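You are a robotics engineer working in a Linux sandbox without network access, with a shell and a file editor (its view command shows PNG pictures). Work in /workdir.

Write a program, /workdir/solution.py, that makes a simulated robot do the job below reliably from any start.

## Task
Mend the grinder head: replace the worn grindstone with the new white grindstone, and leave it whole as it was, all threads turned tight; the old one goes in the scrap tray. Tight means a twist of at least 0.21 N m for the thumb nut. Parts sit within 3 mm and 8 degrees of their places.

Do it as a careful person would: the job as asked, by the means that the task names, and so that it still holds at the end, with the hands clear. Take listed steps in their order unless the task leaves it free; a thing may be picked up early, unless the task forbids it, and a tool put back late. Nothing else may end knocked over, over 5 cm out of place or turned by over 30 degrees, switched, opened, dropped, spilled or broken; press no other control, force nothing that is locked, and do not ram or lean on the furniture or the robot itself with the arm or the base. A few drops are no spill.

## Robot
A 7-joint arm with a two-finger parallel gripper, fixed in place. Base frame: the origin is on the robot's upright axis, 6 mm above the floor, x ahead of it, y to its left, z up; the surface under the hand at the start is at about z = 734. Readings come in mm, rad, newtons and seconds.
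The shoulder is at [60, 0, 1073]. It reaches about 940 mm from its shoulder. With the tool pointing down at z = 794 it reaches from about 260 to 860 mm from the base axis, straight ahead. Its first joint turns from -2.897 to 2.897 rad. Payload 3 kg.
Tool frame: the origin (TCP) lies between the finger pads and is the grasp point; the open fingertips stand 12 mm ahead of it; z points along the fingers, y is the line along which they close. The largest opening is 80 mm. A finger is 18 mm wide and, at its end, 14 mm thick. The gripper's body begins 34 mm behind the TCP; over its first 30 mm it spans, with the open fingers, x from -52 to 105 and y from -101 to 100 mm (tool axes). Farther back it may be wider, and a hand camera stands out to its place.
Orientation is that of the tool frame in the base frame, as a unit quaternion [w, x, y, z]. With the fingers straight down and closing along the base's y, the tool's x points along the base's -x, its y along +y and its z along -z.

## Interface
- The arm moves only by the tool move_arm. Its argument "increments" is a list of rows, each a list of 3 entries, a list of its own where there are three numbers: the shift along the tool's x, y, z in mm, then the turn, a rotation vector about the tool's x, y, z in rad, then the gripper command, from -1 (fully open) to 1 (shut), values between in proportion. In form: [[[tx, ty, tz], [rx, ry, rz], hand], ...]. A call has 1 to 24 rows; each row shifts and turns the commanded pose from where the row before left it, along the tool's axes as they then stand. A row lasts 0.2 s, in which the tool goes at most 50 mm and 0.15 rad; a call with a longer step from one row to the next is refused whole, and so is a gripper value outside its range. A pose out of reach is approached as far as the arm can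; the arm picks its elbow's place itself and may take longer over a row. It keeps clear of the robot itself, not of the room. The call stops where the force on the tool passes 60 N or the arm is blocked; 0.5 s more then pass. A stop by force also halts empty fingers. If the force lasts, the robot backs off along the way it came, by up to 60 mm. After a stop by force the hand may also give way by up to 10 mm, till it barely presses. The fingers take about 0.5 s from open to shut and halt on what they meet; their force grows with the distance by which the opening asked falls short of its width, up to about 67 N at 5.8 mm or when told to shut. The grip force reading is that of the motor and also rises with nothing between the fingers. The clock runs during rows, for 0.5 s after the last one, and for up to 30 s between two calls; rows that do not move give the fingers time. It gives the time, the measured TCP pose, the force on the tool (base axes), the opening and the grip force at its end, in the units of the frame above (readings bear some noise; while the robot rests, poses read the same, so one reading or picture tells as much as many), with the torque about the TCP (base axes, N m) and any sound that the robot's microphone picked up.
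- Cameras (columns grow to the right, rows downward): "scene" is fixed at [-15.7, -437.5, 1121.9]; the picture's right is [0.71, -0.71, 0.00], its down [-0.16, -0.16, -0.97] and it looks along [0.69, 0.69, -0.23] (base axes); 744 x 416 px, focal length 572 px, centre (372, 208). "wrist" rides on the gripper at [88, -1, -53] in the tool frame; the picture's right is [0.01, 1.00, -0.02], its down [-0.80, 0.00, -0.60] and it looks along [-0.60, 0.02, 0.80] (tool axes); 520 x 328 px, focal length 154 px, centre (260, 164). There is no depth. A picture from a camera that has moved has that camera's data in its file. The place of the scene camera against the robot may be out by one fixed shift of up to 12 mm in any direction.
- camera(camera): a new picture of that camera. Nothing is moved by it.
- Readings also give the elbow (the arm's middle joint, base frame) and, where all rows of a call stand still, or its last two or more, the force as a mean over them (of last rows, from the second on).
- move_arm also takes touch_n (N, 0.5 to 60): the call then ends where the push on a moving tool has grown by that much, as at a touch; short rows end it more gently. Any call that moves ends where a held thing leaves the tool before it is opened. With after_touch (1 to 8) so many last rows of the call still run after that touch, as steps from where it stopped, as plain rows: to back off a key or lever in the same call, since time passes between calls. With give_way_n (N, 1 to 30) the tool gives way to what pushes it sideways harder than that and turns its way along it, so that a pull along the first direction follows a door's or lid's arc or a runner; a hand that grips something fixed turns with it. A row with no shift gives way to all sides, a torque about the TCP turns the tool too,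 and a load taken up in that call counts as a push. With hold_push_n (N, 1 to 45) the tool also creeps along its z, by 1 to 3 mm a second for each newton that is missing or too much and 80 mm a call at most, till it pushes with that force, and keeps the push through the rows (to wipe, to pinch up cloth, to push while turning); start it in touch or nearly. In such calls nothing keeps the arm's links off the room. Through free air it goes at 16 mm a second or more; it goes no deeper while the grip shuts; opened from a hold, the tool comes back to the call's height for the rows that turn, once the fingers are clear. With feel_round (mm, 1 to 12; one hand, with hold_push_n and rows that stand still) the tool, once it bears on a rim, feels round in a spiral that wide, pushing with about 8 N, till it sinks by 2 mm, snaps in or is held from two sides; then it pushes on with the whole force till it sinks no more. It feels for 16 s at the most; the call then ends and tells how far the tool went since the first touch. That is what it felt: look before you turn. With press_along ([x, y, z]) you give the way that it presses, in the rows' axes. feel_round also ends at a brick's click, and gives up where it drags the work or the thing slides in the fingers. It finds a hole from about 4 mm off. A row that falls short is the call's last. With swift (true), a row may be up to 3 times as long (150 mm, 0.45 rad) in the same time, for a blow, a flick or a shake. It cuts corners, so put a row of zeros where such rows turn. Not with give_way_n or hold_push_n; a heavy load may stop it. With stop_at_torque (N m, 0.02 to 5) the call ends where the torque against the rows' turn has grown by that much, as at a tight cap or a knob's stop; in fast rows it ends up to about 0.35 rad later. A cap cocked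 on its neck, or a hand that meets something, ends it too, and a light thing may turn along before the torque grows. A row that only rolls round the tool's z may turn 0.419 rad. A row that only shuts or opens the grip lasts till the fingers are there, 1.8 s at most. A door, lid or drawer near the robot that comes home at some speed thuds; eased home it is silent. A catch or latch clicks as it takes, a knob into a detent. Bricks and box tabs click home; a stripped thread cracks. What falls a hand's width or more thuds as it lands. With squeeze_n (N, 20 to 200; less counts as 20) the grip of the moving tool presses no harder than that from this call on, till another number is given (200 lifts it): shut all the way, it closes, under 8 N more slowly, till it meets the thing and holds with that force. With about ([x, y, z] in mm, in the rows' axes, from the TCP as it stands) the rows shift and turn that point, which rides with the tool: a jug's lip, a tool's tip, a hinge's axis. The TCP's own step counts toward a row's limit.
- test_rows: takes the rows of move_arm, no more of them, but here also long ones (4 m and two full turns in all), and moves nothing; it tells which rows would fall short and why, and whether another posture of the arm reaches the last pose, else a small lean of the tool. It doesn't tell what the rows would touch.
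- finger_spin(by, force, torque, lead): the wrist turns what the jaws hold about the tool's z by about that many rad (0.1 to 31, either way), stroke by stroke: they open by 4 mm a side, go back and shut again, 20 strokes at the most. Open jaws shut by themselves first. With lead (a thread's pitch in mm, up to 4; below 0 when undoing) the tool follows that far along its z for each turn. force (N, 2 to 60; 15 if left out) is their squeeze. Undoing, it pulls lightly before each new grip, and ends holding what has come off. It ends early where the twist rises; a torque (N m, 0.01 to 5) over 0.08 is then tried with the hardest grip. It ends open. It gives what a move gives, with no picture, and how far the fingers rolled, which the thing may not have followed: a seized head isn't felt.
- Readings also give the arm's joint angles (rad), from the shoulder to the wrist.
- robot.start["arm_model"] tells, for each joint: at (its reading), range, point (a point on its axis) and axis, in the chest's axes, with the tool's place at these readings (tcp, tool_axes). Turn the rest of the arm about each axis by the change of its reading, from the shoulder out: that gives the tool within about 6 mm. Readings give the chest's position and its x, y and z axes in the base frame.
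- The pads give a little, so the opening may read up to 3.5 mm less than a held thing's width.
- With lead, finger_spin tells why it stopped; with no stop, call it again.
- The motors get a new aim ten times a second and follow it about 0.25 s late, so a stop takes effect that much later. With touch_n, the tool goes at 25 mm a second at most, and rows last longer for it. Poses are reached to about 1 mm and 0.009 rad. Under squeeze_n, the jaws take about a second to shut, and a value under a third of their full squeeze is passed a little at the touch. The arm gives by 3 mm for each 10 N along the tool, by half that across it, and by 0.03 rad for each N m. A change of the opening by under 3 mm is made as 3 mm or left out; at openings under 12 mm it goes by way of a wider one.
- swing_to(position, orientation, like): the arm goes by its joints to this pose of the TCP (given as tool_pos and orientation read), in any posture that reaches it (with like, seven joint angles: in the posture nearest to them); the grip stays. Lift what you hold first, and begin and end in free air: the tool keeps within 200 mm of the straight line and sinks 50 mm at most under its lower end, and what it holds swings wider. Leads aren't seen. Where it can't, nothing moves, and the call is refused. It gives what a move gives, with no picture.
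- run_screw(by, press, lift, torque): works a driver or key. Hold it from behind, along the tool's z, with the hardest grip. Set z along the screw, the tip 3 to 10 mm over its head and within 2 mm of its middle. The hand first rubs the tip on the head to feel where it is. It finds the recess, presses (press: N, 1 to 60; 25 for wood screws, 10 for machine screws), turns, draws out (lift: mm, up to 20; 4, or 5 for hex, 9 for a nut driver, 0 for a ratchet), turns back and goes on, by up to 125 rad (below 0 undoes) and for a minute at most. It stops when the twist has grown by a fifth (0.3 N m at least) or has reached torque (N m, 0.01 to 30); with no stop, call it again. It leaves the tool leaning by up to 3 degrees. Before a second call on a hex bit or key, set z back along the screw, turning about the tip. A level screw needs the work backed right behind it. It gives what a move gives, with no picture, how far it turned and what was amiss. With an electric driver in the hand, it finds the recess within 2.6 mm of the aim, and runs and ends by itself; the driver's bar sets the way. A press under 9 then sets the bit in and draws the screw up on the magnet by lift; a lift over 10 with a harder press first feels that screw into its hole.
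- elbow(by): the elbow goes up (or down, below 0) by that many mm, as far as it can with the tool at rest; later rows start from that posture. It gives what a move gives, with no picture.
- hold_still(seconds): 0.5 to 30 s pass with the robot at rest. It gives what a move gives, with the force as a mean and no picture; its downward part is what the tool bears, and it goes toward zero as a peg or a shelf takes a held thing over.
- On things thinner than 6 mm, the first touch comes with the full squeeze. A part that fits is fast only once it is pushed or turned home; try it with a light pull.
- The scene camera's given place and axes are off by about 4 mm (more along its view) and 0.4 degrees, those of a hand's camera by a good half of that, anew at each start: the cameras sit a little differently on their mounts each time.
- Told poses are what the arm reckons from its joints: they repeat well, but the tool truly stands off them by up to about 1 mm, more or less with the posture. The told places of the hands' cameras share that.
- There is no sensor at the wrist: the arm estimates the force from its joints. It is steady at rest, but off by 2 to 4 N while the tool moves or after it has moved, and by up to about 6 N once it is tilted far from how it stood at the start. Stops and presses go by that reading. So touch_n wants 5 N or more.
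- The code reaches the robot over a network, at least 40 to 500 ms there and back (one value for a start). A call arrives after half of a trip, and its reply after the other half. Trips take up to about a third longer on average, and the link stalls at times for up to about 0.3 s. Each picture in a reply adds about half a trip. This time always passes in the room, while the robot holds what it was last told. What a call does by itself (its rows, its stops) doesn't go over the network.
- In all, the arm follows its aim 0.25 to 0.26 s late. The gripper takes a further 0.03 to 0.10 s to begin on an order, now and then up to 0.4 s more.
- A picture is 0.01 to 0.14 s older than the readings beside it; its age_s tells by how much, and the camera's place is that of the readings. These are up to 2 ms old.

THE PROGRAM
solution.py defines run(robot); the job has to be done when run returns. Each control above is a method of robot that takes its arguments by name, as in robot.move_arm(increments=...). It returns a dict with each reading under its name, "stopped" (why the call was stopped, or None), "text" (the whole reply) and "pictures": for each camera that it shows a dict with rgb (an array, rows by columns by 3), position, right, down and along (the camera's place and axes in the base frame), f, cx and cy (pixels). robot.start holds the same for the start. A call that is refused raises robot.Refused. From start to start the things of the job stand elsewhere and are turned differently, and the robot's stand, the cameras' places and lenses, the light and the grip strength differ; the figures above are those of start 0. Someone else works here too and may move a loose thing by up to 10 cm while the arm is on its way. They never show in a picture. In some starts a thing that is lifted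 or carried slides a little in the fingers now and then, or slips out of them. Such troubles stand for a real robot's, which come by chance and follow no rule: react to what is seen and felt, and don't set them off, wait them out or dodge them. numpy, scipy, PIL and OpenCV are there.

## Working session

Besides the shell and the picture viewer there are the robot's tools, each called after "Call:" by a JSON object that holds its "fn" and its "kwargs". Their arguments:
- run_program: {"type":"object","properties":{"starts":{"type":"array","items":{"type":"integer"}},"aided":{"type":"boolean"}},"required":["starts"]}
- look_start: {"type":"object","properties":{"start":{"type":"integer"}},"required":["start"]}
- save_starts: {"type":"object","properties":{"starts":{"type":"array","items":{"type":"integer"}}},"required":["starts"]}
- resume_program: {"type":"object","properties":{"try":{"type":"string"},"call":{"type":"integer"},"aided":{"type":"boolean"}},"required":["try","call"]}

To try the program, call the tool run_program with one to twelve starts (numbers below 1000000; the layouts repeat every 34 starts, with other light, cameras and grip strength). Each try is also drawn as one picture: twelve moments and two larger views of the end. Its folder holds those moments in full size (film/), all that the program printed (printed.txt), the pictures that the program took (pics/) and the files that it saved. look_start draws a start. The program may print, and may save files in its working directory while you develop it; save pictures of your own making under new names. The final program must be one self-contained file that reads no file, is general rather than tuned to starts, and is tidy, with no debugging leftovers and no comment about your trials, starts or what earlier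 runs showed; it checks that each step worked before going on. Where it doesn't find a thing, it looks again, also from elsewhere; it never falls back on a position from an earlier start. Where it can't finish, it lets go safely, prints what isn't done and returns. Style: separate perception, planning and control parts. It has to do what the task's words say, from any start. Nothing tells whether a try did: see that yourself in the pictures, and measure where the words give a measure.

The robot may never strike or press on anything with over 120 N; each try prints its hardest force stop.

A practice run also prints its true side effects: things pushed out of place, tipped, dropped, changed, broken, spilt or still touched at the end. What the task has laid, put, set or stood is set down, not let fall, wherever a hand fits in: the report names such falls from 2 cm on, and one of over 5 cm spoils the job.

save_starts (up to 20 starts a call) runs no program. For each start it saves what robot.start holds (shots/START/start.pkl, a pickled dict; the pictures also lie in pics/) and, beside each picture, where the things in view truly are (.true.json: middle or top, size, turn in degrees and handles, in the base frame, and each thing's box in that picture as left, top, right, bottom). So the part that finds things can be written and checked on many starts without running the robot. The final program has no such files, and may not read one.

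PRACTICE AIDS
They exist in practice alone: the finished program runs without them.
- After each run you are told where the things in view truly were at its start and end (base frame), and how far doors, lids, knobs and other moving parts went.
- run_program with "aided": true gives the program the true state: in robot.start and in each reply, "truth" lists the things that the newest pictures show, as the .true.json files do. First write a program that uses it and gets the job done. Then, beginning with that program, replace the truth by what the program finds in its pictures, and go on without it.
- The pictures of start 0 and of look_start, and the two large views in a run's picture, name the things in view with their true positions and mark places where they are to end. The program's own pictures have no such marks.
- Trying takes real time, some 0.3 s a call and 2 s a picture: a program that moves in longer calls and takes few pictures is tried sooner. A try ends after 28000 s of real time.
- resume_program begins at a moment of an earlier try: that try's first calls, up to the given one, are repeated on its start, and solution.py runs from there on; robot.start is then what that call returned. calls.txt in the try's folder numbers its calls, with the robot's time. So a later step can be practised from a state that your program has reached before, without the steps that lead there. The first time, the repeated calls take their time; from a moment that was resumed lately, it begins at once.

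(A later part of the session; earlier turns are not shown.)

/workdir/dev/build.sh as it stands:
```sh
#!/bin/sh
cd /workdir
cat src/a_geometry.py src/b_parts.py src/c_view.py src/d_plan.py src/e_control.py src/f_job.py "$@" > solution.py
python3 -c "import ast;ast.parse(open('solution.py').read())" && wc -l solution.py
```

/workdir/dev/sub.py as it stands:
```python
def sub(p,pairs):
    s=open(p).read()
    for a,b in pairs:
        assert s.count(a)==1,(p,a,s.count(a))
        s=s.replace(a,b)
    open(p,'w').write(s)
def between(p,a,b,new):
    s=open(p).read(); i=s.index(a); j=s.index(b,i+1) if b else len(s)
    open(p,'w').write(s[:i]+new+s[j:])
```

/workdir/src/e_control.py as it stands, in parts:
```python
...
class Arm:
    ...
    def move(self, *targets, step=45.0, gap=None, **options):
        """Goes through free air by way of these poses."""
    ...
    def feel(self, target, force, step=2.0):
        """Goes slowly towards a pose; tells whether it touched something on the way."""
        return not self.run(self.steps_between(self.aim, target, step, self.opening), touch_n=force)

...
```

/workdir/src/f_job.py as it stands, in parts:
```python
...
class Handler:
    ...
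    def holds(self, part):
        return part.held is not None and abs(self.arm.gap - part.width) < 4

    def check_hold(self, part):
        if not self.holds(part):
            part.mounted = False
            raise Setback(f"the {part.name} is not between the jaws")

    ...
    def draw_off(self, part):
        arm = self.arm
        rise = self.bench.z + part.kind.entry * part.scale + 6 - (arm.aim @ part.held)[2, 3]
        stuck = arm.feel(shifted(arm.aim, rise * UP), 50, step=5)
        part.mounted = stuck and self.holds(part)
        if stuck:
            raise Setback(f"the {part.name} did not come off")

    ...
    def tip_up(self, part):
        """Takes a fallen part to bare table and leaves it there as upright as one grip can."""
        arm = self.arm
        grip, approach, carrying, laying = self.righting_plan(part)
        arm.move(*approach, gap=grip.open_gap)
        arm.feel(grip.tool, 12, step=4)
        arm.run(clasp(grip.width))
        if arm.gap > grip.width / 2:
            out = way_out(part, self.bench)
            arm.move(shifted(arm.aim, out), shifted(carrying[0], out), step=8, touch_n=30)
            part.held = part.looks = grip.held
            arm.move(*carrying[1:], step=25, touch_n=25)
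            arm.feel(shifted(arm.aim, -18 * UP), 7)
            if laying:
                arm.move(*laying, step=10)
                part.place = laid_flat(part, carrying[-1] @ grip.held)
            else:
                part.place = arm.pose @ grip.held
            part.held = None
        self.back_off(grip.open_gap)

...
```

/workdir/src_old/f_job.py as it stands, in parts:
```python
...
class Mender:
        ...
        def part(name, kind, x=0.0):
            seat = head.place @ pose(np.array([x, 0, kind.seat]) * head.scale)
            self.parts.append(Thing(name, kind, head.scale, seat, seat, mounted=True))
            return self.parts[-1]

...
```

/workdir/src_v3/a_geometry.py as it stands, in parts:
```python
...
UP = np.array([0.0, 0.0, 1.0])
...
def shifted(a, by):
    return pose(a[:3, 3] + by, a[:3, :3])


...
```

Call:
{"fn": "run_program", "kwargs": {"starts": [34,35,36,37,38,39,40,41]}}

```text
start 34: the program ran to its end; ended at 1033 s after 394 calls; force stops 0; side effects: none; picture: runs/026_start34/film.png
truly, at the start (base frame, mm): white grindstone middle [600.0, 8.0, 749.0], turned 161.0 degrees; upper grinding plate middle [704.0, 170.0, 815.0], turned -84.0 degrees; throat cover middle [704.0, 170.0, 837.0], turned -84.0 degrees; thumb nut middle [697.0, 240.0, 831.0], turned 107.0 degrees; thumb nut middle [711.0, 99.0, 832.0], turned -29.0 degrees; millhead scrap top [688.0, 437.0, 738.0], turned -54.0 degrees
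truly, at the end (base frame, mm): feed auger middle [704.0, 170.0, 834.0], turned -85.0 degrees; upper grinding plate middle [705.0, 170.0, 815.0], turned -84.0 degrees; throat cover middle [705.0, 169.0, 837.0], turned -84.0 degrees; thumb nut middle [697.0, 240.0, 831.0], turned 15.0 degrees; thumb nut middle [711.0, 99.0, 831.0], turned 103.0 degrees; worn grindstone middle [688.0, 439.0, 752.0], turned -53.0 degrees; millhead scrap top [688.0, 437.0, 738.0], turned -54.0 degrees; scrap tray middle [688.0, 437.0, 749.0], turned -54.0 degrees; leaflet middle [977.0, 184.0, 868.0], turned -88.0 degrees
!! SETBACK carry(right thumb nut) the arm was stopped on its way
!! SETBACK tip_up(right thumb nut) the arm was stopped on its way
The grinder head is mended.

start 35: the program ran to its end; ended at 739 s after 321 calls; force stops 0; side effects: none; picture: runs/026_start35/film.png
truly, at the start (base frame, mm): white grindstone middle [629.0, -8.0, 750.0], turned -81.0 degrees; upper grinding plate middle [804.0, 18.0, 818.0], turned -94.0 degrees; throat cover middle [804.0, 18.0, 841.0], turned -94.0 degrees; thumb nut middle [809.0, 90.0, 836.0], turned 9.0 degrees; thumb nut middle [798.0, -54.0, 834.0], turned -94.0 degrees; millhead scrap top [793.0, 246.0, 740.0], turned -83.0 degrees
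truly, at the end (base frame, mm): feed auger middle [804.0, 18.0, 837.0], turned -95.0 degrees; upper grinding plate middle [804.0, 18.0, 818.0], turned -94.0 degrees; throat cover middle [804.0, 18.0, 841.0], turned -94.0 degrees; thumb nut middle [809.0, 90.0, 834.0], turned -121.0 degrees; thumb nut middle [798.0, -54.0, 834.0], turned -23.0 degrees; worn grindstone middle [795.0, 246.0, 754.0], turned -73.0 degrees; millhead scrap top [794.0, 246.0, 740.0], turned -83.0 degrees; scrap tray middle [794.0, 246.0, 751.0], turned -83.0 degrees
The grinder head is mended.

start 36: the program ran to its end; ended at 693 s after 317 calls; force stops 0; side effects: none; picture: runs/026_start36/film.png
truly, at the start (base frame, mm): white grindstone middle [567.0, 431.0, 745.0], turned 9.0 degrees; upper grinding plate middle [498.0, 650.0, 812.0], turned -40.0 degrees; throat cover middle [498.0, 650.0, 834.0], turned -40.0 degrees; thumb nut middle [443.0, 696.0, 828.0], turned 143.0 degrees; thumb nut middle [552.0, 605.0, 827.0], turned -40.0 degrees; millhead scrap top [317.0, 730.0, 734.0], turned -21.0 degrees
truly, at the end (base frame, mm): feed auger middle [498.0, 651.0, 830.0], turned -40.0 degrees; upper grinding plate middle [498.0, 651.0, 812.0], turned -40.0 degrees; throat cover middle [498.0, 650.0, 834.0], turned -40.0 degrees; thumb nut middle [443.0, 696.0, 827.0], turned 57.0 degrees; thumb nut middle [552.0, 605.0, 827.0], turned 54.0 degrees; worn grindstone middle [319.0, 731.0, 749.0], turned -20.0 degrees; millhead scrap top [317.0, 730.0, 734.0], turned -21.0 degrees; scrap tray middle [317.0, 730.0, 745.0], turned -21.0 degrees
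The grinder head is mended.

start 37: the program ran to its end; ended at 736 s after 325 calls; force stops 0; side effects: none; picture: runs/026_start37/film.png
truly, at the start (base frame, mm): white grindstone middle [612.0, 345.0, 757.0], turned -12.0 degrees; upper grinding plate middle [559.0, 575.0, 825.0], turned -51.0 degrees; throat cover middle [559.0, 575.0, 848.0], turned -51.0 degrees; thumb nut middle [514.0, 631.0, 841.0], turned -51.0 degrees; thumb nut middle [604.0, 518.0, 843.0], turned -170.0 degrees; millhead scrap top [435.0, 741.0, 747.0], turned -72.0 degrees
truly, at the end (base frame, mm): feed auger middle [559.0, 575.0, 844.0], turned -54.0 degrees; upper grinding plate middle [559.0, 575.0, 825.0], turned -51.0 degrees; throat cover middle [560.0, 574.0, 848.0], turned -52.0 degrees; thumb nut middle [514.0, 631.0, 841.0], turned -27.0 degrees; thumb nut middle [604.0, 518.0, 841.0], turned 22.0 degrees; worn grindstone middle [437.0, 739.0, 761.0], turned -42.0 degrees; millhead scrap top [435.0, 741.0, 747.0], turned -72.0 degrees; scrap tray middle [435.0, 741.0, 757.0], turned -72.0 degrees
!! SETBACK pick_from_table(white grindstone) the white grindstone is no longer where it was
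The grinder head is mended.

start 38: the program ran to its end; ended at 1068 s after 393 calls; force stops 1, the hardest at 60 N; side effects: none; picture: runs/026_start38/film.png
truly, at the start (base frame, mm): white grindstone middle [330.0, 445.0, 751.0], turned -6.0 degrees; feed auger middle [457.0, 527.0, 837.0], turned -41.0 degrees; upper grinding plate middle [457.0, 527.0, 818.0], turned -41.0 degrees; throat cover middle [457.0, 527.0, 841.0], turned -41.0 degrees; thumb nut middle [403.0, 574.0, 835.0], turned 73.0 degrees; thumb nut middle [511.0, 481.0, 834.0], turned -41.0 degrees; millhead scrap top [279.0, 606.0, 741.0], turned -32.0 degrees
truly, at the end (base frame, mm): feed auger middle [458.0, 528.0, 837.0], turned -40.0 degrees; upper grinding plate middle [458.0, 527.0, 818.0], turned -41.0 degrees; throat cover middle [457.0, 527.0, 841.0], turned -41.0 degrees; thumb nut middle [403.0, 574.0, 834.0], turned -15.0 degrees; thumb nut middle [511.0, 481.0, 834.0], turned -96.0 degrees; worn grindstone middle [279.0, 608.0, 755.0], turned -11.0 degrees; millhead scrap top [279.0, 606.0, 741.0], turned -32.0 degrees; scrap tray middle [279.0, 606.0, 752.0], turned -32.0 degrees; leaflet middle [621.0, 708.0, 866.0], turned -28.0 degrees
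!! SETBACK carry(right thumb nut) the arm was stopped on its way
!! SETBACK tip_up(right thumb nut) the arm was stopped on its way
!! SETBACK draw_off(upper plate) the upper plate did not come off
The grinder head is mended.

start 39: the program ran to its end; ended at 687 s after 323 calls; force stops 0; side effects: none; picture: runs/026_start39/film.png
truly, at the start (base frame, mm): white grindstone middle [561.0, 476.0, 753.0], turned -13.0 degrees; feed auger middle [409.0, 619.0, 839.0], turned -42.0 degrees; upper grinding plate middle [409.0, 619.0, 820.0], turned -42.0 degrees; throat cover middle [409.0, 619.0, 843.0], turned -42.0 degrees; thumb nut middle [356.0, 667.0, 838.0], turned -111.0 degrees; thumb nut middle [462.0, 570.0, 836.0], turned -42.0 degrees; millhead scrap top [276.0, 749.0, 742.0], turned -30.0 degrees
truly, at the end (base frame, mm): feed auger middle [409.0, 619.0, 839.0], turned -43.0 degrees; upper grinding plate middle [409.0, 619.0, 820.0], turned -42.0 degrees; throat cover middle [409.0, 619.0, 843.0], turned -43.0 degrees; thumb nut middle [356.0, 667.0, 836.0], turned -37.0 degrees; thumb nut middle [462.0, 570.0, 836.0], turned 18.0 degrees; worn grindstone middle [274.0, 750.0, 757.0], turned -90.0 degrees; millhead scrap top [276.0, 749.0, 742.0], turned -30.0 degrees; scrap tray middle [276.0, 749.0, 753.0], turned -30.0 degrees
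The grinder head is mended.

start 40: the program ran to its end; ended at 769 s after 339 calls; force stops 0; side effects: none; picture: runs/026_start40/film.png
truly, at the start (base frame, mm): white grindstone middle [619.0, 314.0, 751.0], turned -38.0 degrees; upper grinding plate middle [619.0, 488.0, 816.0], turned -51.0 degrees; throat cover middle [619.0, 488.0, 838.0], turned -51.0 degrees; thumb nut middle [576.0, 542.0, 832.0], turned -51.0 degrees; thumb nut middle [663.0, 433.0, 832.0], turned -51.0 degrees; millhead scrap top [418.0, 605.0, 741.0], turned -43.0 degrees
truly, at the end (base frame, mm): feed auger middle [619.0, 488.0, 834.0], turned -52.0 degrees; upper grinding plate middle [619.0, 488.0, 816.0], turned -52.0 degrees; throat cover middle [620.0, 487.0, 838.0], turned -51.0 degrees; thumb nut middle [576.0, 542.0, 832.0], turned -64.0 degrees; thumb nut middle [663.0, 433.0, 832.0], turned -59.0 degrees; worn grindstone middle [419.0, 608.0, 755.0], turned -32.0 degrees; millhead scrap top [418.0, 605.0, 741.0], turned -43.0 degrees; scrap tray middle [418.0, 605.0, 752.0], turned -43.0 degrees
The grinder head is mended.

start 41: the program ran to its end; ended at 706 s after 269 calls; force stops 0; side effects: none; picture: runs/026_start41/film.png
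truly, at the start (base frame, mm): white grindstone middle [256.0, 712.0, 750.0], turned -120.0 degrees; feed auger middle [338.0, 566.0, 838.0], turned -47.0 degrees; upper grinding plate middle [338.0, 566.0, 819.0], turned -47.0 degrees; throat cover middle [338.0, 566.0, 842.0], turned -47.0 degrees; thumb nut middle [288.0, 619.0, 836.0], turned -107.0 degrees; thumb nut middle [388.0, 512.0, 835.0], turned -47.0 degrees; millhead scrap top [564.0, 585.0, 739.0], turned -44.0 degrees
truly, at the end (base frame, mm): white grindstone middle [256.0, 712.0, 750.0], turned -120.0 degrees; feed auger middle [64.0, 568.0, 753.0], turned -47.0 degrees; upper grinding plate middle [65.0, 567.0, 750.0], turned -47.0 degrees; throat cover middle [190.0, 423.0, 761.0], turned -47.0 degrees; thumb nut middle [155.0, 658.0, 746.0], turned -96.0 degrees; thumb nut middle [411.0, 373.0, 746.0], turned -62.0 degrees; worn grindstone middle [338.0, 566.0, 806.0], turned -47.0 degrees; millhead scrap top [564.0, 585.0, 739.0], turned -44.0 degrees; scrap tray middle [564.0, 585.0, 749.0], turned -44.0 degrees
!! SETBACK update_hold(upper plate) the upper plate is not between the jaws
!! SETBACK shut_on(auger) the auger is not between the jaws
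!! SETBACK track_down(auger) the auger was not found
!! SETBACK track_down(auger) the auger was not found
!! SETBACK track_down(auger) the auger was not found
!! SETBACK track_down(auger) the auger was not found
!! SETBACK track_down(auger) the auger was not found
Stopped: the auger was not found. Not done: take off the auger, scrap the worn grindstone, put on the white grindstone, put on the auger, put on the upper plate, put on the cover, fasten the left thumb nut, fasten the right thumb nut.
```

```bash
cd /workdir && grep -n -B22 -A25 "SETBACK update_hold" runs/026_start41/log.txt | cut -c1-260; grep "EXAMINE" runs/026_start41/log.txt | head -12
```

```text
122-  #98 t217.5 reach_round n17 p[336.8, 566.4, 892.1] y42.8 l0 F[-0.8, 1.5, 0.3] Mz0.09 g74.6/0.0 
123-  #99 t219.6 reach_round n8 p[337.2, 565.4, 854.5] y42.9 l0 F[0.8, 1.8, -0.3] Mz0.14 g74.6/0.1 
124-  #100 t221.0 shut_on n2 p[337.3, 565.2, 854.7] y42.9 l0 F[0.7, 1.1, -1.1] Mz0.12 g58.4/51.7 
125-  #101 t223.6 draw_off n10 p[337.2, 565.7, 900.7] y42.9 l0 F[-1.0, 0.9, -2.4] Mz0.12 g58.6/52.1 
126-== park(cover) call 101
127-  #102 t226.7 carry n12 p[188.6, 421.5, 812.6] y42.9 l0 F[-1.5, 2.0, -3.1] Mz0.1 g58.6/51.7 
128-  #103 picture v012 ['update_hold']
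129-   hold update q 0.71 d [-0.45 -0.06 -0.94] rot deg [ 0.   -0.58 -0.14]
130-   SLID cover [189.73 422.46 775.67] yaw -47.1 tilt 0.6
131-  #104 t229.2 set_down n7 p[188.9, 421.8, 779.9] y42.9 l1 F[-2.9, 1.0, -1.5] Mz0.15 g58.6/51.3 
132-  #105 t231.2 set_down n9 p[188.6, 422.2, 773.4] y42.8 l0 F[-1.9, 0.8, -2.4] Mz0.16 g58.6/51.5 stopped in row 7: the force on the tool changed by as much as was asked; the commanded pose now lies on the row's line, as far along as the tool got
133-   LETGO cover [189.59 423.11 736.47] yaw -47.2 tilt 0.4 vs seat [-148.48 -142.79  -80.37] over table 0.97
134-  #106 t232.6 let_go n1 p[188.7, 422.0, 773.4] y42.8 l0 F[-2.1, 1.0, 0.7] Mz0.14 g74.6/0.0 
135-  #107 t233.6 let_go n2 p[189.4, 421.0, 812.2] y42.7 l0 F[-1.8, -0.6, 0.1] Mz0.1 g74.6/0.0 
136-== take_off(upper plate) call 107
137-== pick_from_head(upper plate) call 107
138-  #108 t236.2 reach_round n10 p[339.5, 565.5, 857.3] y42.7 l0 F[-1.0, 1.4, -0.1] Mz0.15 g65.6/0.1 
139-  #109 t238.0 reach_round n6 p[337.7, 565.7, 830.1] y42.8 l0 F[-1.5, 0.9, -0.1] Mz0.08 g65.6/0.0 
140-  #110 t239.4 shut_on n2 p[337.6, 565.5, 830.2] y42.7 l0 F[-1.3, 1.0, -0.5] Mz0.04 g49.4/51.4 
141-  #111 t242.3 draw_off n12 p[338.3, 566.1, 888.4] y42.7 l0 F[-1.0, 1.9, -2.3] Mz0.04 g28.7/52.2 
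142-== park(upper plate) call 111
143-  #112 t246.1 carry n15 p[63.3, 567.7, 802.1] y42.6 l0 F[-1.5, 0.7, -0.7] Mz0.09 g28.7/52.0 
144:!! SETBACK update_hold(upper plate) the upper plate is not between the jaws
145-== free_hand(upper plate) call 112
146-  #113 t248.5 free_hand n14 p[64.5, 568.6, 769.9] y42.5 l0 F[0.5, 1.4, -2.2] Mz0.02 g28.7/52.0 stopped in row 9: the force on the tool changed by as much as was asked; the commanded pose now lies on the row's line, as far along as the tool got
147-== back_off() call 113
148-  #114 t249.5 back_off n1 p[64.6, 567.5, 769.7] y42.5 l0 F[-0.3, 1.7, -1.4] Mz0.03 g65.8/0.0 
149-  #115 t250.7 back_off n3 p[64.3, 567.6, 804.7] y42.5 l0 F[1.0, 0.6, -1.8] Mz0.02 g65.8/0.1 
150-  #116 t251.8 back_off n3 p[64.3, 567.9, 910.6] y42.5 l0 F[-0.9, 1.3, -0.9] Mz0.03 g65.8/0.1 
151-== stand_up(upper plate) call 116
152-== track_down(upper plate) call 116
153-  #117 t253.7 examine n6 p[63.4, 568.6, 895.6] y4.0 l0 F[-2.7, 0.1, 0.4] Mz0.1 g79.7/0.2 
154-  #118 picture v013 ['examine']
155-  #119 t257.0 examine n13 p[63.5, 567.8, 895.5] y89.7 l0 F[0.2, 0.6, 0.7] Mz0.15 g79.7/0.0 
156-  #120 picture v014 ['examine']
157-  #121 t260.4 examine n13 p[63.5, 568.0, 895.8] y175.9 l0 F[-1.3, 2.1, -0.8] Mz0.0 g79.7/0.0 
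158-  #122 picture v015 ['examine']
159-  #123 t263.7 examine n13 p[63.0, 567.9, 895.4] y-98.8 l0 F[-0.5, 0.4, -1.9] Mz0.03 g79.7/0.0 
160-  #124 picture v016 ['examine']
161-   EXAMINE upper plate | 13 16 | 63.7 568.1 735.5 | q 0.04 [ 22.9 518.7 760.2] 167 true [] cpu 35
162-  #125 t299.2 track_down n24 p[244.4, 407.1, 1049.1] y79.0 l0 F[-0.4, 0.8, -0.6] Mz-0.06 g79.7/0.1 
163-  #126 t300.2 track_down n2 p[260.1, 392.4, 1060.9] y63.2 l0 F[-0.2, 0.9, -1.4] Mz-0.03 g79.7/0.2 
164-  #127 picture v017 ['track_down']
165-  #128 t303.6 examine n12 p[338.2, 565.6, 894.9] y-22.1 l0 F[0.0, 1.3, -0.8] Mz0.12 g79.7/0.1 
166-  #129 picture v018 ['examine']
167-  #130 t306.9 examine n13 p[337.6, 566.7, 895.9] y64.0 l0 F[-0.3, 0.8, -0.8] Mz0.15 g79.7/0.1 
168-  #131 picture v019 ['examine']
169-  #132 t310.2 examine n13 p[338.3, 566.6, 895.9] y150.1 l0 F[0.1, 1.9, 0.2] Mz0.04 g79.7/0.1 
   EXAMINE upper plate | 13 16 | 63.7 568.1 735.5 | q 0.04 [ 22.9 518.7 760.2] 167 true [] cpu 35
   EXAMINE upper plate | 18 21 | 338.1 565.9 803.7 | q 0.66 [338.3 566.1 819.5] 0 true [] cpu 33
   EXAMINE auger | 24 27 | 338.1 565.9 803.7 | q 0.21 [340.3 566.  836. ] 2 true [] cpu 21
   EXAMINE auger | 33 36 | -220.4 608.0 735.5 | q 0.16 [-248.6  615.5  756.1] 82 true [] cpu 12
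   EXAMINE auger | 37 40 | 338.1 565.9 803.7 | q 0.23 [340.6 565.8 836.3] 2 true [] cpu 22
   EXAMINE auger | 46 49 | 338.1 565.9 803.7 | q 0.24 [340.8 566.  836.2] 2 true [] cpu 21
   EXAMINE auger | 55 58 | 338.1 565.9 803.7 | q 0.21 [336.6 564.4 835.9] 0 true [] cpu 22
   EXAMINE auger | 64 67 | 338.1 565.9 803.7 | q 0.23 [340.5 565.8 836.1] 1 true [] cpu 21
```

```bash
cd /workdir && for s in 34 38; do grep -n -B3 -A1 "SETBACK" runs/026_start$s/log.txt | cut -c1-330; grep "EXAMINE\|RIGHTING" runs/026_start$s/log.txt; echo; done
```

```text
121-  #103 t259.6 draw_off n2 p[711.6, 98.2, 853.4] y122.5 l0 F[1.7, -0.2, -0.6] Mz-0.04 g29.0/65.9 
122-== park(right thumb nut) call 103
123-  #104 t261.2 carry n11 p[624.1, 94.7, 861.8] y122.4 l1 F[0.6, -0.5, -0.5] Mz-0.06 g0.0/49.6 stopped in row 5: the held thing left the tool; the commanded pose is now the measured one
124:!! SETBACK carry(right thumb nut) the arm was stopped on its way
125-== free_hand(right thumb nut) call 104
--
150-  #123 t324.8 tip_up n2 p[759.1, -85.9, 751.1] y23.5 l33 F[-2.7, -1.5, 0.2] Mz0.06 g28.1/64.3 
151-  #124 t332.3 tip_up n20 p[757.8, -85.6, 894.6] y23.5 l33 F[-1.5, 0.9, -0.5] Mz-0.01 g28.1/64.5 
152-  #125 t341.7 tip_up n24 p[588.7, -163.7, 863.4] y60.3 l33 F[0.8, -0.7, 2.2] Mz0.11 g0.0/49.8 heard: thud | stopped in row 10: the held thing left the tool; the commanded pose is now the measured one
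153:!! SETBACK tip_up(right thumb nut) the arm was stopped on its way
154-== free_hand(right thumb nut) call 125
   EXAMINE right thumb nut | 12 15 | 764.5 -90.1 734.5 | q 0.45 [758.9 -85.8 745.5] 179 true [] cpu 12
   RIGHTING right thumb nut lean 33 x.z -0.54 y.z -0.0 width 29 landing 94 room 6.4 cpu 10
   EXAMINE right thumb nut | 16 19 | 588.7 -163.7 734.5 | q 0.46 [ 583.  -167.1  745.4] 179 true [] cpu 12
   RIGHTING right thumb nut lean 55 x.z 0.82 y.z 0.0 width 29 landing 90 room 12.6 cpu 11
   EXAMINE right thumb nut | 20 23 | 593.0 -145.4 734.5 | q 0.38 [ 585.4 -146.9  749.6] 88 true [] cpu 11
   RIGHTING right thumb nut lean 52 x.z 0.79 y.z 0.0 width 29 landing 0 room 11.7 cpu 4
   EXAMINE right thumb nut | 24 27 | 594.1 -155.5 734.5 | q 0.49 [ 594.2 -154.4  744.6] 2 true [] cpu 11

113-  #95 t236.7 draw_off n2 p[511.1, 480.4, 855.6] y166.0 l0 F[-0.3, -0.9, -0.6] Mz-0.02 g29.6/46.0 
114-== park(right thumb nut) call 95
115-  #96 t238.4 carry n9 p[533.8, 395.1, 864.6] y166.2 l0 F[-1.2, 0.2, -1.3] Mz0.05 g0.0/35.0 heard: thud | stopped in row 5: the held thing left the tool; the commanded pose is now the measured one
116:!! SETBACK carry(right thumb nut) the arm was stopped on its way
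117-== free_hand(right thumb nut) call 96
--
152-  #124 t339.8 tip_up n2 p[646.9, 221.9, 754.4] y-49.5 l35 F[0.1, -0.2, 2.0] Mz0.1 g28.5/45.7 
153-  #125 t346.8 tip_up n19 p[646.6, 222.5, 897.2] y-49.5 l35 F[1.1, 0.0, -1.0] Mz-0.14 g28.5/45.8 
154-  #126 t353.8 tip_up n24 p[498.6, 277.9, 896.9] y-10.3 l36 F[0.5, 0.1, 0.2] Mz0.02 g0.0/35.6 heard: thud | stopped in row 7: the held thing left the tool; the commanded pose is now the measured one
155:!! SETBACK tip_up(right thumb nut) the arm was stopped on its way
156-== free_hand(right thumb nut) call 126
--
243-  #192 t577.6 reach_round n6 p[458.0, 527.0, 828.8] y48.5 l0 F[-2.4, 0.2, 2.7] Mz0.11 g63.6/0.0 
244-  #193 t579.6 shut_on n2 p[458.0, 527.2, 828.8] y48.7 l0 F[-0.6, 3.4, 2.1] Mz0.13 g47.7/46.2 
245-  #194 t582.5 draw_off n12 p[458.7, 526.9, 882.1] y48.7 l0 F[-0.2, 0.2, -0.6] Mz0.07 g0.0/35.5 stopped in row 12: the held thing left the tool; the commanded pose is now the measured one
246:!! SETBACK draw_off(upper plate) the upper plate did not come off
247-== free_hand(upper plate) call 194
   EXAMINE right thumb nut | 11 14 | 533.4 394.9 736.4 | q 0.03 [504.6 427.6 761.2] 91 true [] cpu 12
   EXAMINE right thumb nut | 16 19 | 647.3 221.2 736.4 | q 0.6 [648.  221.1 749.2] 179 true [] cpu 12
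   RIGHTING right thumb nut lean 35 x.z -0.58 y.z -0.0 width 29 landing 92 room 88.9 cpu 12
   EXAMINE right thumb nut | 20 23 | 498.7 277.9 736.4 | q 0.55 [521.  267.3 749.4] 179 true [] cpu 12
   RIGHTING right thumb nut lean 35 x.z -0.57 y.z 0.01 width 29 landing 92 room 12.7 cpu 12
   EXAMINE right thumb nut | 24 27 | 496.9 275.4 736.4 | q 0.51 [496.9 280.  753.8] 88 true [] cpu 11
   RIGHTING right thumb nut lean 36 x.z -0.59 y.z -0.0 width 29 landing 0 room 23.6 cpu 3
   EXAMINE right thumb nut | 28 31 | 508.1 276.8 736.4 | q 0.65 [508.8 276.  748.8] 0 true [] cpu 11
   EXAMINE upper plate | 34 37 | 458.2 526.5 802.2 | q 0.66 [458.7 526.7 819.2] 0 true [] cpu 34
```

View /workdir/runs/026_start41/film.png

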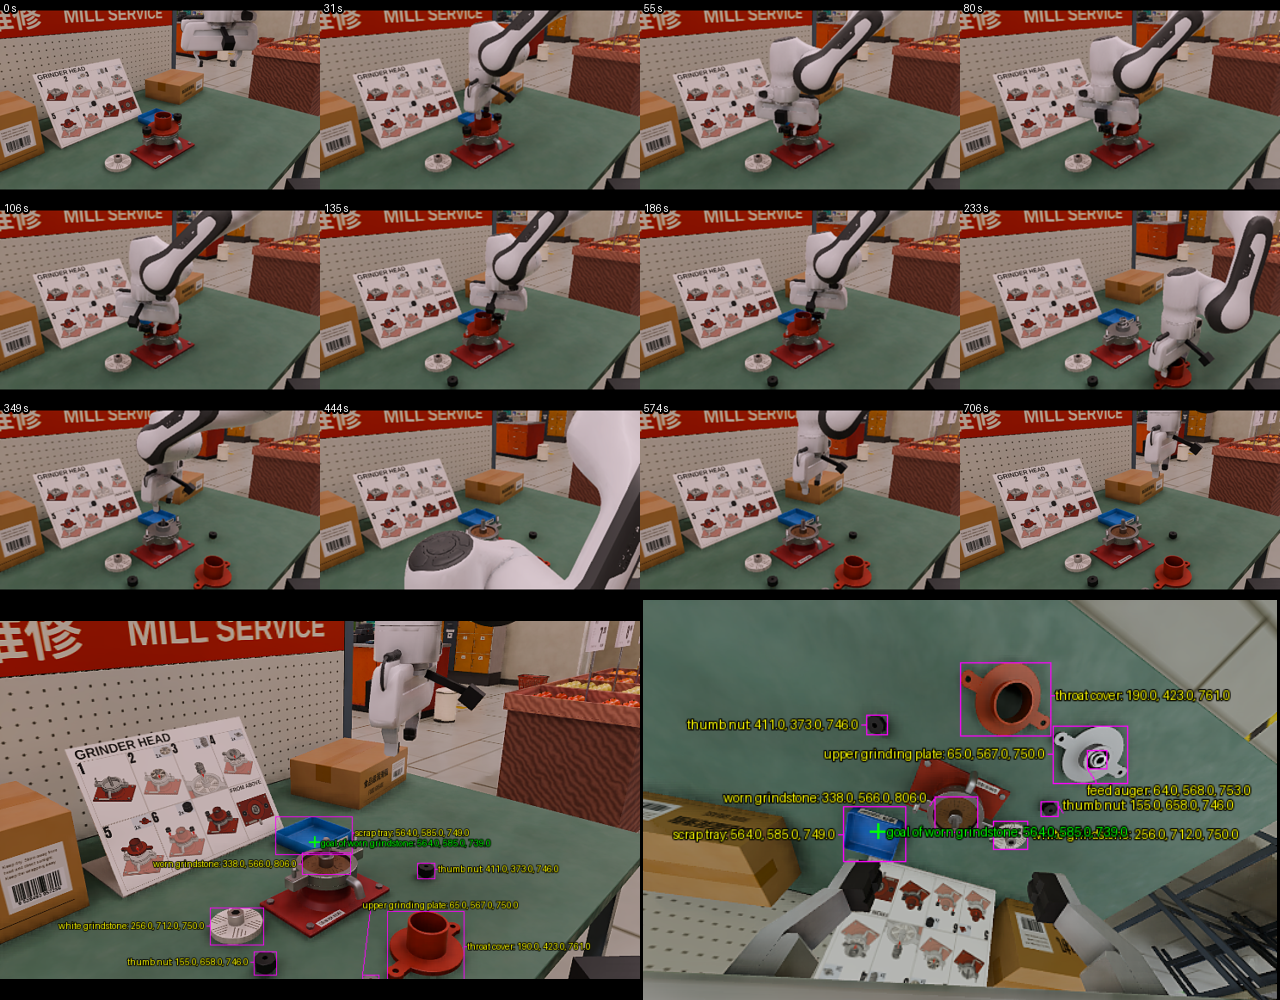

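```bash
cd /workdir && grep -n "stopped" runs/026_start38/log.txt | grep -v "changed by as much\|torque" | cut -c1-300; grep -n -A12 "SETBACK draw_off" runs/026_start38/log.txt | cut -c1-200; grep -n -B4 -A10 "SETBACK" runs/026_start37/log.txt | cut -c1-200
```

```text
115:  #96 t238.4 carry n9 p[533.8, 395.1, 864.6] y166.2 l0 F[-1.2, 0.2, -1.3] Mz0.05 g0.0/35.0 heard: thud | stopped in row 5: the held thing left the tool; the commanded pose is now the measured one
116:!! SETBACK carry(right thumb nut) the arm was stopped on its way
154:  #126 t353.8 tip_up n24 p[498.6, 277.9, 896.9] y-10.3 l36 F[0.5, 0.1, 0.2] Mz0.02 g0.0/35.6 heard: thud | stopped in row 7: the held thing left the tool; the commanded pose is now the measured one
155:!! SETBACK tip_up(right thumb nut) the arm was stopped on its way
245:  #194 t582.5 draw_off n12 p[458.7, 526.9, 882.1] y48.7 l0 F[-0.2, 0.2, -0.6] Mz0.07 g0.0/35.5 stopped in row 12: the held thing left the tool; the commanded pose is now the measured one
270:  #211 t647.0 shut_on n2 p[457.9, 526.6, 828.9] y49.0 l0 F[-2.1, -0.8, 0.6] Mz0.04 g47.7/45.8 stopped in row 2: the force on the tool passed its limit at 60 N (the readings are from after the stop); the commanded pose is now the measured one
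246:!! SETBACK draw_off(upper plate) the upper plate did not come off
247-== free_hand(upper plate) call 194
248-== back_off() call 194
249-  #195 t584.0 back_off n1 p[458.4, 526.7, 881.9] y48.7 l0 F[-0.6, 0.1, -0.3] Mz0.07 g64.0/0.0 
250-  #196 t585.3 back_off n3 p[458.3, 526.6, 917.9] y48.7 l0 F[-1.6, 0.7, -0.5] Mz-0.04 g64.0/0.0 
251-  #197 t586.3 back_off n1 p[458.4, 526.5, 917.6] y48.7 l0 F[-1.7, 0.6, -0.6] Mz-0.04 g64.0/0.1 
252-== stand_up(upper plate) call 197
253-== track_down(upper plate) call 197
254-  #198 t589.6 track_down n6 p[338.1, 360.5, 1060.8] y52.5 l1 F[-0.8, 0.5, -0.6] Mz-0.05 g79.9/0.0 
255-  #199 picture v033 ['track_down']
256-  #200 t593.7 examine n12 p[458.6, 526.2, 895.9] y-33.1 l0 F[-1.5, 0.1, -0.6] Mz0.12 g79.9/0.1 
257-  #201 picture v034 ['examine']
258-  #202 t598.3 examine n13 p[457.5, 526.8, 896.2] y52.9 l0 F[-1.7, -0.7, 0.1] Mz0.08 g79.9/0.0 
203-  #148 t326.1 reach_round n6 p[610.4, 345.0, 796.4] y17.8 l0 F[-1.1, 0.5, -0.2] Mz0.0 g40.5/0.1 
204-  #149 t327.8 reach_round n5 p[611.3, 345.2, 772.5] y17.5 l0 F[-2.0, 2.0, -0.2] Mz-0.11 g40.5/0.0 
205-  #150 picture v019 ['pick_from_table']
206-   standing q 0.05 [611.19 345.42 743.24] yaw -12.4 tilt 0.0 moved [-0.07 -0.04  0.34]
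207:!! SETBACK pick_from_table(white grindstone) the white grindstone is no longer where it was
208-== free_hand(white grindstone) call 150
209-== back_off() call 150
210-  #151 t328.9 back_off n1 p[611.4, 345.2, 772.9] y17.5 l0 F[-2.0, 2.0, -0.1] Mz-0.1 g40.5/0.1 
211-  #152 t330.2 back_off n3 p[611.5, 345.5, 808.1] y17.4 l0 F[-2.7, -1.7, -1.5] Mz-0.12 g40.5/0.1 
212-  #153 t331.5 back_off n3 p[611.1, 345.6, 918.6] y17.5 l0 F[-1.5, 0.0, 0.2] Mz-0.1 g40.5/0.1 
213-== stand_up(white grindstone) call 153
214-== track_down(white grindstone) call 153
215-  #154 t334.3 examine n11 p[622.4, 330.8, 846.0] y-54.1 l0 F[-1.9, -0.9, 0.2] Mz-0.13 g79.6/0.1 
216-  #155 picture v020 ['examine']
217-  #156 t338.3 examine n15 p[627.3, 356.2, 845.8] y32.2 l0 F[-2.4, -0.5, -0.5] Mz-0.09 g79.6/0.0 
```

```bash
cd /workdir && cat > /tmp/e3.py <<'EOF'
exec(open('/workdir/dev/sub.py').read())
sub('src/f_job.py',[
("""        stuck = arm.feel(shifted(arm.aim, rise * UP), 50, step=5)
        part.mounted = stuck and self.holds(part)
        if stuck:
""","""        part.mounted = arm.feel(shifted(arm.aim, rise * UP), 50, step=5)
        self.check_hold(part)
        if part.mounted:
"""),
("""            arm.move(*carrying[1:], step=25, touch_n=25)
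""","""            arm.move(carrying[1], step=25)
            arm.move(*carrying[2:], step=8, touch_n=25)
""")])
EOF
python3 /tmp/e3.py && dev/build.sh dev/debug.py
```

```text
2149 solution.py
```

Call:
{"fn": "run_program", "kwargs": {"starts": [41,42,43,44,45,46,47,48,49,50]}}

```text
start 41: the program ran to its end; ended at 689 s after 319 calls; force stops 0; side effects: none; picture: runs/027_start41/film.png
truly, at the start (base frame, mm): white grindstone middle [256.0, 712.0, 750.0], turned -120.0 degrees; feed auger middle [338.0, 566.0, 838.0], turned -47.0 degrees; upper grinding plate middle [338.0, 566.0, 819.0], turned -47.0 degrees; throat cover middle [338.0, 566.0, 842.0], turned -47.0 degrees; thumb nut middle [288.0, 619.0, 836.0], turned -107.0 degrees; thumb nut middle [388.0, 512.0, 835.0], turned -47.0 degrees; millhead scrap top [564.0, 585.0, 739.0], turned -44.0 degrees
truly, at the end (base frame, mm): feed auger middle [338.0, 566.0, 838.0], turned -47.0 degrees; upper grinding plate middle [339.0, 565.0, 819.0], turned -47.0 degrees; throat cover middle [339.0, 566.0, 842.0], turned -47.0 degrees; thumb nut middle [288.0, 619.0, 835.0], turned 48.0 degrees; thumb nut middle [388.0, 512.0, 835.0], turned 107.0 degrees; worn grindstone middle [566.0, 586.0, 754.0], turned -44.0 degrees; millhead scrap top [564.0, 585.0, 739.0], turned -44.0 degrees; scrap tray middle [564.0, 585.0, 749.0], turned -44.0 degrees
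!! SETBACK pick_from_table(auger) the auger is no longer where it was
The grinder head is mended.

start 42: the program ran to its end; ended at 641 s after 327 calls; force stops 0; side effects: none; picture: runs/027_start42/film.png
truly, at the start (base frame, mm): white grindstone middle [533.0, 321.0, 761.0], turned -62.0 degrees; feed auger middle [575.0, 500.0, 844.0], turned -50.0 degrees; upper grinding plate middle [575.0, 500.0, 826.0], turned -50.0 degrees; throat cover middle [575.0, 500.0, 847.0], turned -50.0 degrees; thumb nut middle [531.0, 553.0, 841.0], turned -50.0 degrees; thumb nut middle [619.0, 448.0, 841.0], turned 32.0 degrees; millhead scrap top [408.0, 565.0, 752.0], turned -48.0 degrees
truly, at the end (base frame, mm): feed auger middle [575.0, 501.0, 844.0], turned -51.0 degrees; upper grinding plate middle [575.0, 501.0, 826.0], turned -50.0 degrees; throat cover middle [575.0, 500.0, 847.0], turned -50.0 degrees; thumb nut middle [531.0, 553.0, 841.0], turned -36.0 degrees; thumb nut middle [619.0, 448.0, 841.0], turned 26.0 degrees; worn grindstone middle [410.0, 566.0, 766.0], turned -49.0 degrees; millhead scrap top [408.0, 565.0, 752.0], turned -48.0 degrees; scrap tray middle [408.0, 565.0, 763.0], turned -48.0 degrees
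The grinder head is mended.

start 43: the program ran to its end; ended at 781 s after 324 calls; force stops 0; side effects: none; picture: runs/027_start43/film.png
truly, at the start (base frame, mm): white grindstone middle [751.0, 302.0, 764.0], turned -64.0 degrees; upper grinding plate middle [622.0, 491.0, 833.0], turned -50.0 degrees; throat cover middle [622.0, 491.0, 856.0], turned -50.0 degrees; thumb nut middle [574.0, 547.0, 852.0], turned -72.0 degrees; thumb nut middle [670.0, 434.0, 849.0], turned -50.0 degrees; millhead scrap top [511.0, 708.0, 753.0], turned -86.0 degrees
truly, at the end (base frame, mm): feed auger middle [622.0, 491.0, 852.0], turned -51.0 degrees; upper grinding plate middle [623.0, 491.0, 833.0], turned -50.0 degrees; throat cover middle [622.0, 491.0, 856.0], turned -50.0 degrees; thumb nut middle [574.0, 547.0, 849.0], turned 43.0 degrees; thumb nut middle [670.0, 434.0, 849.0], turned 64.0 degrees; worn grindstone middle [501.0, 706.0, 768.0], turned -36.0 degrees; millhead scrap top [511.0, 708.0, 753.0], turned -86.0 degrees; scrap tray middle [511.0, 708.0, 763.0], turned -86.0 degrees
!! SETBACK pick_from_table(cover) the cover is no longer where it was
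The grinder head is mended.

start 44: the program ran to its end; ended at 695 s after 308 calls; force stops 0; side effects: none; picture: runs/027_start44/film.png
truly, at the start (base frame, mm): white grindstone middle [622.0, 306.0, 759.0], turned -178.0 degrees; feed auger middle [504.0, 554.0, 845.0], turned -43.0 degrees; upper grinding plate middle [504.0, 554.0, 826.0], turned -43.0 degrees; throat cover middle [504.0, 554.0, 849.0], turned -43.0 degrees; thumb nut middle [452.0, 603.0, 842.0], turned -43.0 degrees; thumb nut middle [556.0, 505.0, 843.0], turned -73.0 degrees; millhead scrap top [400.0, 730.0, 749.0], turned -49.0 degrees
truly, at the end (base frame, mm): feed auger middle [504.0, 554.0, 845.0], turned 17.0 degrees; upper grinding plate middle [504.0, 555.0, 826.0], turned -43.0 degrees; throat cover middle [504.0, 554.0, 849.0], turned -43.0 degrees; thumb nut middle [452.0, 603.0, 842.0], turned 9.0 degrees; thumb nut middle [556.0, 505.0, 842.0], turned -21.0 degrees; worn grindstone middle [402.0, 732.0, 763.0], turned -49.0 degrees; millhead scrap top [400.0, 730.0, 749.0], turned -49.0 degrees; scrap tray middle [400.0, 730.0, 760.0], turned -49.0 degrees
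The grinder head is mended.

start 45: the program ran to its end; ended at 637 s after 297 calls; force stops 0; side effects: none; picture: runs/027_start45/film.png
truly, at the start (base frame, mm): white grindstone middle [486.0, 270.0, 759.0], turned -136.0 degrees; feed auger middle [531.0, 510.0, 844.0], turned -50.0 degrees; upper grinding plate middle [531.0, 510.0, 826.0], turned -50.0 degrees; throat cover middle [531.0, 510.0, 848.0], turned -50.0 degrees; thumb nut middle [485.0, 565.0, 841.0], turned -50.0 degrees; thumb nut middle [576.0, 455.0, 841.0], turned -50.0 degrees; millhead scrap top [401.0, 637.0, 748.0], turned -61.0 degrees; scrap tray middle [401.0, 637.0, 760.0], turned -61.0 degrees
truly, at the end (base frame, mm): feed auger middle [530.0, 510.0, 844.0], turned -50.0 degrees; upper grinding plate middle [531.0, 511.0, 826.0], turned -50.0 degrees; throat cover middle [531.0, 510.0, 848.0], turned -50.0 degrees; thumb nut middle [485.0, 565.0, 841.0], turned 62.0 degrees; thumb nut middle [576.0, 455.0, 841.0], turned 66.0 degrees; worn grindstone middle [405.0, 638.0, 763.0], turned -91.0 degrees; millhead scrap top [401.0, 637.0, 748.0], turned -61.0 degrees; scrap tray middle [401.0, 637.0, 760.0], turned -61.0 degrees
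The grinder head is mended.

start 46: the program ran to its end; ended at 742 s after 324 calls; force stops 0; side effects: none; picture: runs/027_start46/film.png
truly, at the start (base frame, mm): white grindstone middle [699.0, 249.0, 747.0], turned 15.0 degrees; upper grinding plate middle [559.0, 426.0, 817.0], turned -50.0 degrees; throat cover middle [559.0, 426.0, 840.0], turned -50.0 degrees; thumb nut middle [512.0, 483.0, 835.0], turned 111.0 degrees; thumb nut middle [606.0, 369.0, 833.0], turned -50.0 degrees; millhead scrap top [326.0, 505.0, 736.0], turned -49.0 degrees; scrap tray middle [326.0, 505.0, 747.0], turned -49.0 degrees
truly, at the end (base frame, mm): feed auger middle [559.0, 426.0, 836.0], turned -50.0 degrees; upper grinding plate middle [559.0, 426.0, 817.0], turned -50.0 degrees; throat cover middle [559.0, 426.0, 840.0], turned -51.0 degrees; thumb nut middle [512.0, 483.0, 833.0], turned -154.0 degrees; thumb nut middle [606.0, 369.0, 833.0], turned 49.0 degrees; worn grindstone middle [326.0, 506.0, 751.0], turned -28.0 degrees; millhead scrap top [325.0, 505.0, 736.0], turned -49.0 degrees; scrap tray middle [325.0, 505.0, 747.0], turned -49.0 degrees
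!! SETBACK carry(left thumb nut) the arm was stopped on its way
The grinder head is mended.

start 47: the program ran to its end; ended at 781 s after 362 calls; force stops 0; side effects: none; picture: runs/027_start47/film.png
truly, at the start (base frame, mm): white grindstone middle [610.0, 402.0, 760.0], turned -10.0 degrees; upper grinding plate middle [570.0, 601.0, 827.0], turned -44.0 degrees; throat cover middle [570.0, 601.0, 850.0], turned -44.0 degrees; thumb nut middle [519.0, 651.0, 843.0], turned -44.0 degrees; thumb nut middle [621.0, 551.0, 843.0], turned -44.0 degrees; millhead scrap top [344.0, 638.0, 750.0], turned -40.0 degrees; scrap tray middle [344.0, 638.0, 762.0], turned -40.0 degrees
truly, at the end (base frame, mm): feed auger middle [570.0, 601.0, 846.0], turned -45.0 degrees; upper grinding plate middle [570.0, 601.0, 827.0], turned -45.0 degrees; throat cover middle [570.0, 600.0, 850.0], turned -45.0 degrees; thumb nut middle [519.0, 651.0, 843.0], turned 83.0 degrees; thumb nut middle [621.0, 551.0, 843.0], turned 70.0 degrees; worn grindstone middle [346.0, 641.0, 764.0], turned -20.0 degrees; millhead scrap top [344.0, 638.0, 750.0], turned -40.0 degrees; scrap tray middle [344.0, 638.0, 762.0], turned -40.0 degrees
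The grinder head is mended.

start 48: the program ran to its end; ended at 722 s after 330 calls; force stops 0; side effects: none; picture: runs/027_start48/film.png
truly, at the start (base frame, mm): white grindstone middle [350.0, 676.0, 749.0], turned 149.0 degrees; feed auger middle [478.0, 533.0, 837.0], turned -43.0 degrees; upper grinding plate middle [478.0, 533.0, 817.0], turned -43.0 degrees; throat cover middle [478.0, 533.0, 841.0], turned -43.0 degrees; thumb nut middle [425.0, 582.0, 836.0], turned -66.0 degrees; thumb nut middle [532.0, 483.0, 834.0], turned -43.0 degrees; millhead scrap top [637.0, 449.0, 738.0], turned -36.0 degrees
truly, at the end (base frame, mm): feed auger middle [478.0, 533.0, 837.0], turned -42.0 degrees; upper grinding plate middle [478.0, 533.0, 817.0], turned -43.0 degrees; throat cover middle [479.0, 533.0, 841.0], turned -43.0 degrees; thumb nut middle [425.0, 582.0, 834.0], turned 114.0 degrees; thumb nut middle [532.0, 483.0, 834.0], turned -59.0 degrees; worn grindstone middle [634.0, 450.0, 753.0], turned 35.0 degrees; millhead scrap top [637.0, 449.0, 738.0], turned -36.0 degrees; scrap tray middle [637.0, 449.0, 750.0], turned -36.0 degrees
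The grinder head is mended.

start 49: the program ran to its end; ended at 850 s after 355 calls; force stops 0; side effects: none; picture: runs/027_start49/film.png
truly, at the start (base frame, mm): white grindstone middle [322.0, 257.0, 752.0], turned -98.0 degrees; feed auger middle [495.0, 489.0, 840.0], turned -52.0 degrees; upper grinding plate middle [495.0, 489.0, 821.0], turned -52.0 degrees; throat cover middle [495.0, 489.0, 844.0], turned -52.0 degrees; thumb nut middle [450.0, 547.0, 838.0], turned -88.0 degrees; thumb nut middle [541.0, 431.0, 837.0], turned -52.0 degrees; millhead scrap top [315.0, 688.0, 740.0], turned -73.0 degrees
truly, at the end (base frame, mm): feed auger middle [496.0, 489.0, 840.0], turned -52.0 degrees; upper grinding plate middle [495.0, 490.0, 821.0], turned -52.0 degrees; throat cover middle [496.0, 489.0, 844.0], turned -52.0 degrees; thumb nut middle [450.0, 547.0, 837.0], turned -36.0 degrees; thumb nut middle [541.0, 431.0, 837.0], turned -5.0 degrees; worn grindstone middle [316.0, 691.0, 755.0], turned -73.0 degrees; millhead scrap top [315.0, 688.0, 740.0], turned -73.0 degrees; scrap tray middle [315.0, 688.0, 751.0], turned -73.0 degrees
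!! SETBACK draw_off(worn grindstone) the worn grindstone is not between the jaws
!! SETBACK tip_up(worn grindstone) the arm was stopped on its way
!! SETBACK carry(worn grindstone) the arm was stopped on its way
The grinder head is mended.

start 50: the program ran to its end; ended at 269 s after 127 calls; force stops 0; side effects: none; picture: runs/027_start50/film.png
truly, at the start (base frame, mm): white grindstone middle [591.0, 386.0, 746.0], turned -36.0 degrees; upper grinding plate middle [537.0, 595.0, 812.0], turned -51.0 degrees; throat cover middle [537.0, 595.0, 834.0], turned -51.0 degrees; thumb nut middle [492.0, 650.0, 830.0], turned -112.0 degrees; thumb nut middle [581.0, 540.0, 829.0], turned 97.0 degrees; millhead scrap top [460.0, 776.0, 735.0], turned -60.0 degrees
truly, at the end (base frame, mm): white grindstone middle [591.0, 386.0, 746.0], turned -36.0 degrees; feed auger middle [424.0, 343.0, 748.0], turned -36.0 degrees; upper grinding plate middle [229.0, 607.0, 746.0], turned -52.0 degrees; throat cover middle [369.0, 478.0, 756.0], turned -51.0 degrees; thumb nut middle [339.0, 646.0, 742.0], turned -105.0 degrees; thumb nut middle [473.0, 398.0, 742.0], turned -92.0 degrees; worn grindstone middle [537.0, 595.0, 799.0], turned -51.0 degrees; millhead scrap top [460.0, 776.0, 735.0], turned -60.0 degrees; scrap tray middle [460.0, 776.0, 747.0], turned -60.0 degrees
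!! SETBACK scrap(worn grindstone) a place is out of the arm's reach
!! SETBACK scrap(worn grindstone) a place is out of the arm's reach
!! SETBACK scrap(worn grindstone) a place is out of the arm's reach
!! SETBACK scrap(worn grindstone) a place is out of the arm's reach
!! SETBACK scrap(worn grindstone) a place is out of the arm's reach
!! SETBACK scrap(worn grindstone) a place is out of the arm's reach
Stopped: a place is out of the arm's reach. Not done: scrap the worn grindstone, put on the white grindstone, put on the auger, put on the upper plate, put on the cover, fasten the left thumb nut, fasten the right thumb nut.
```

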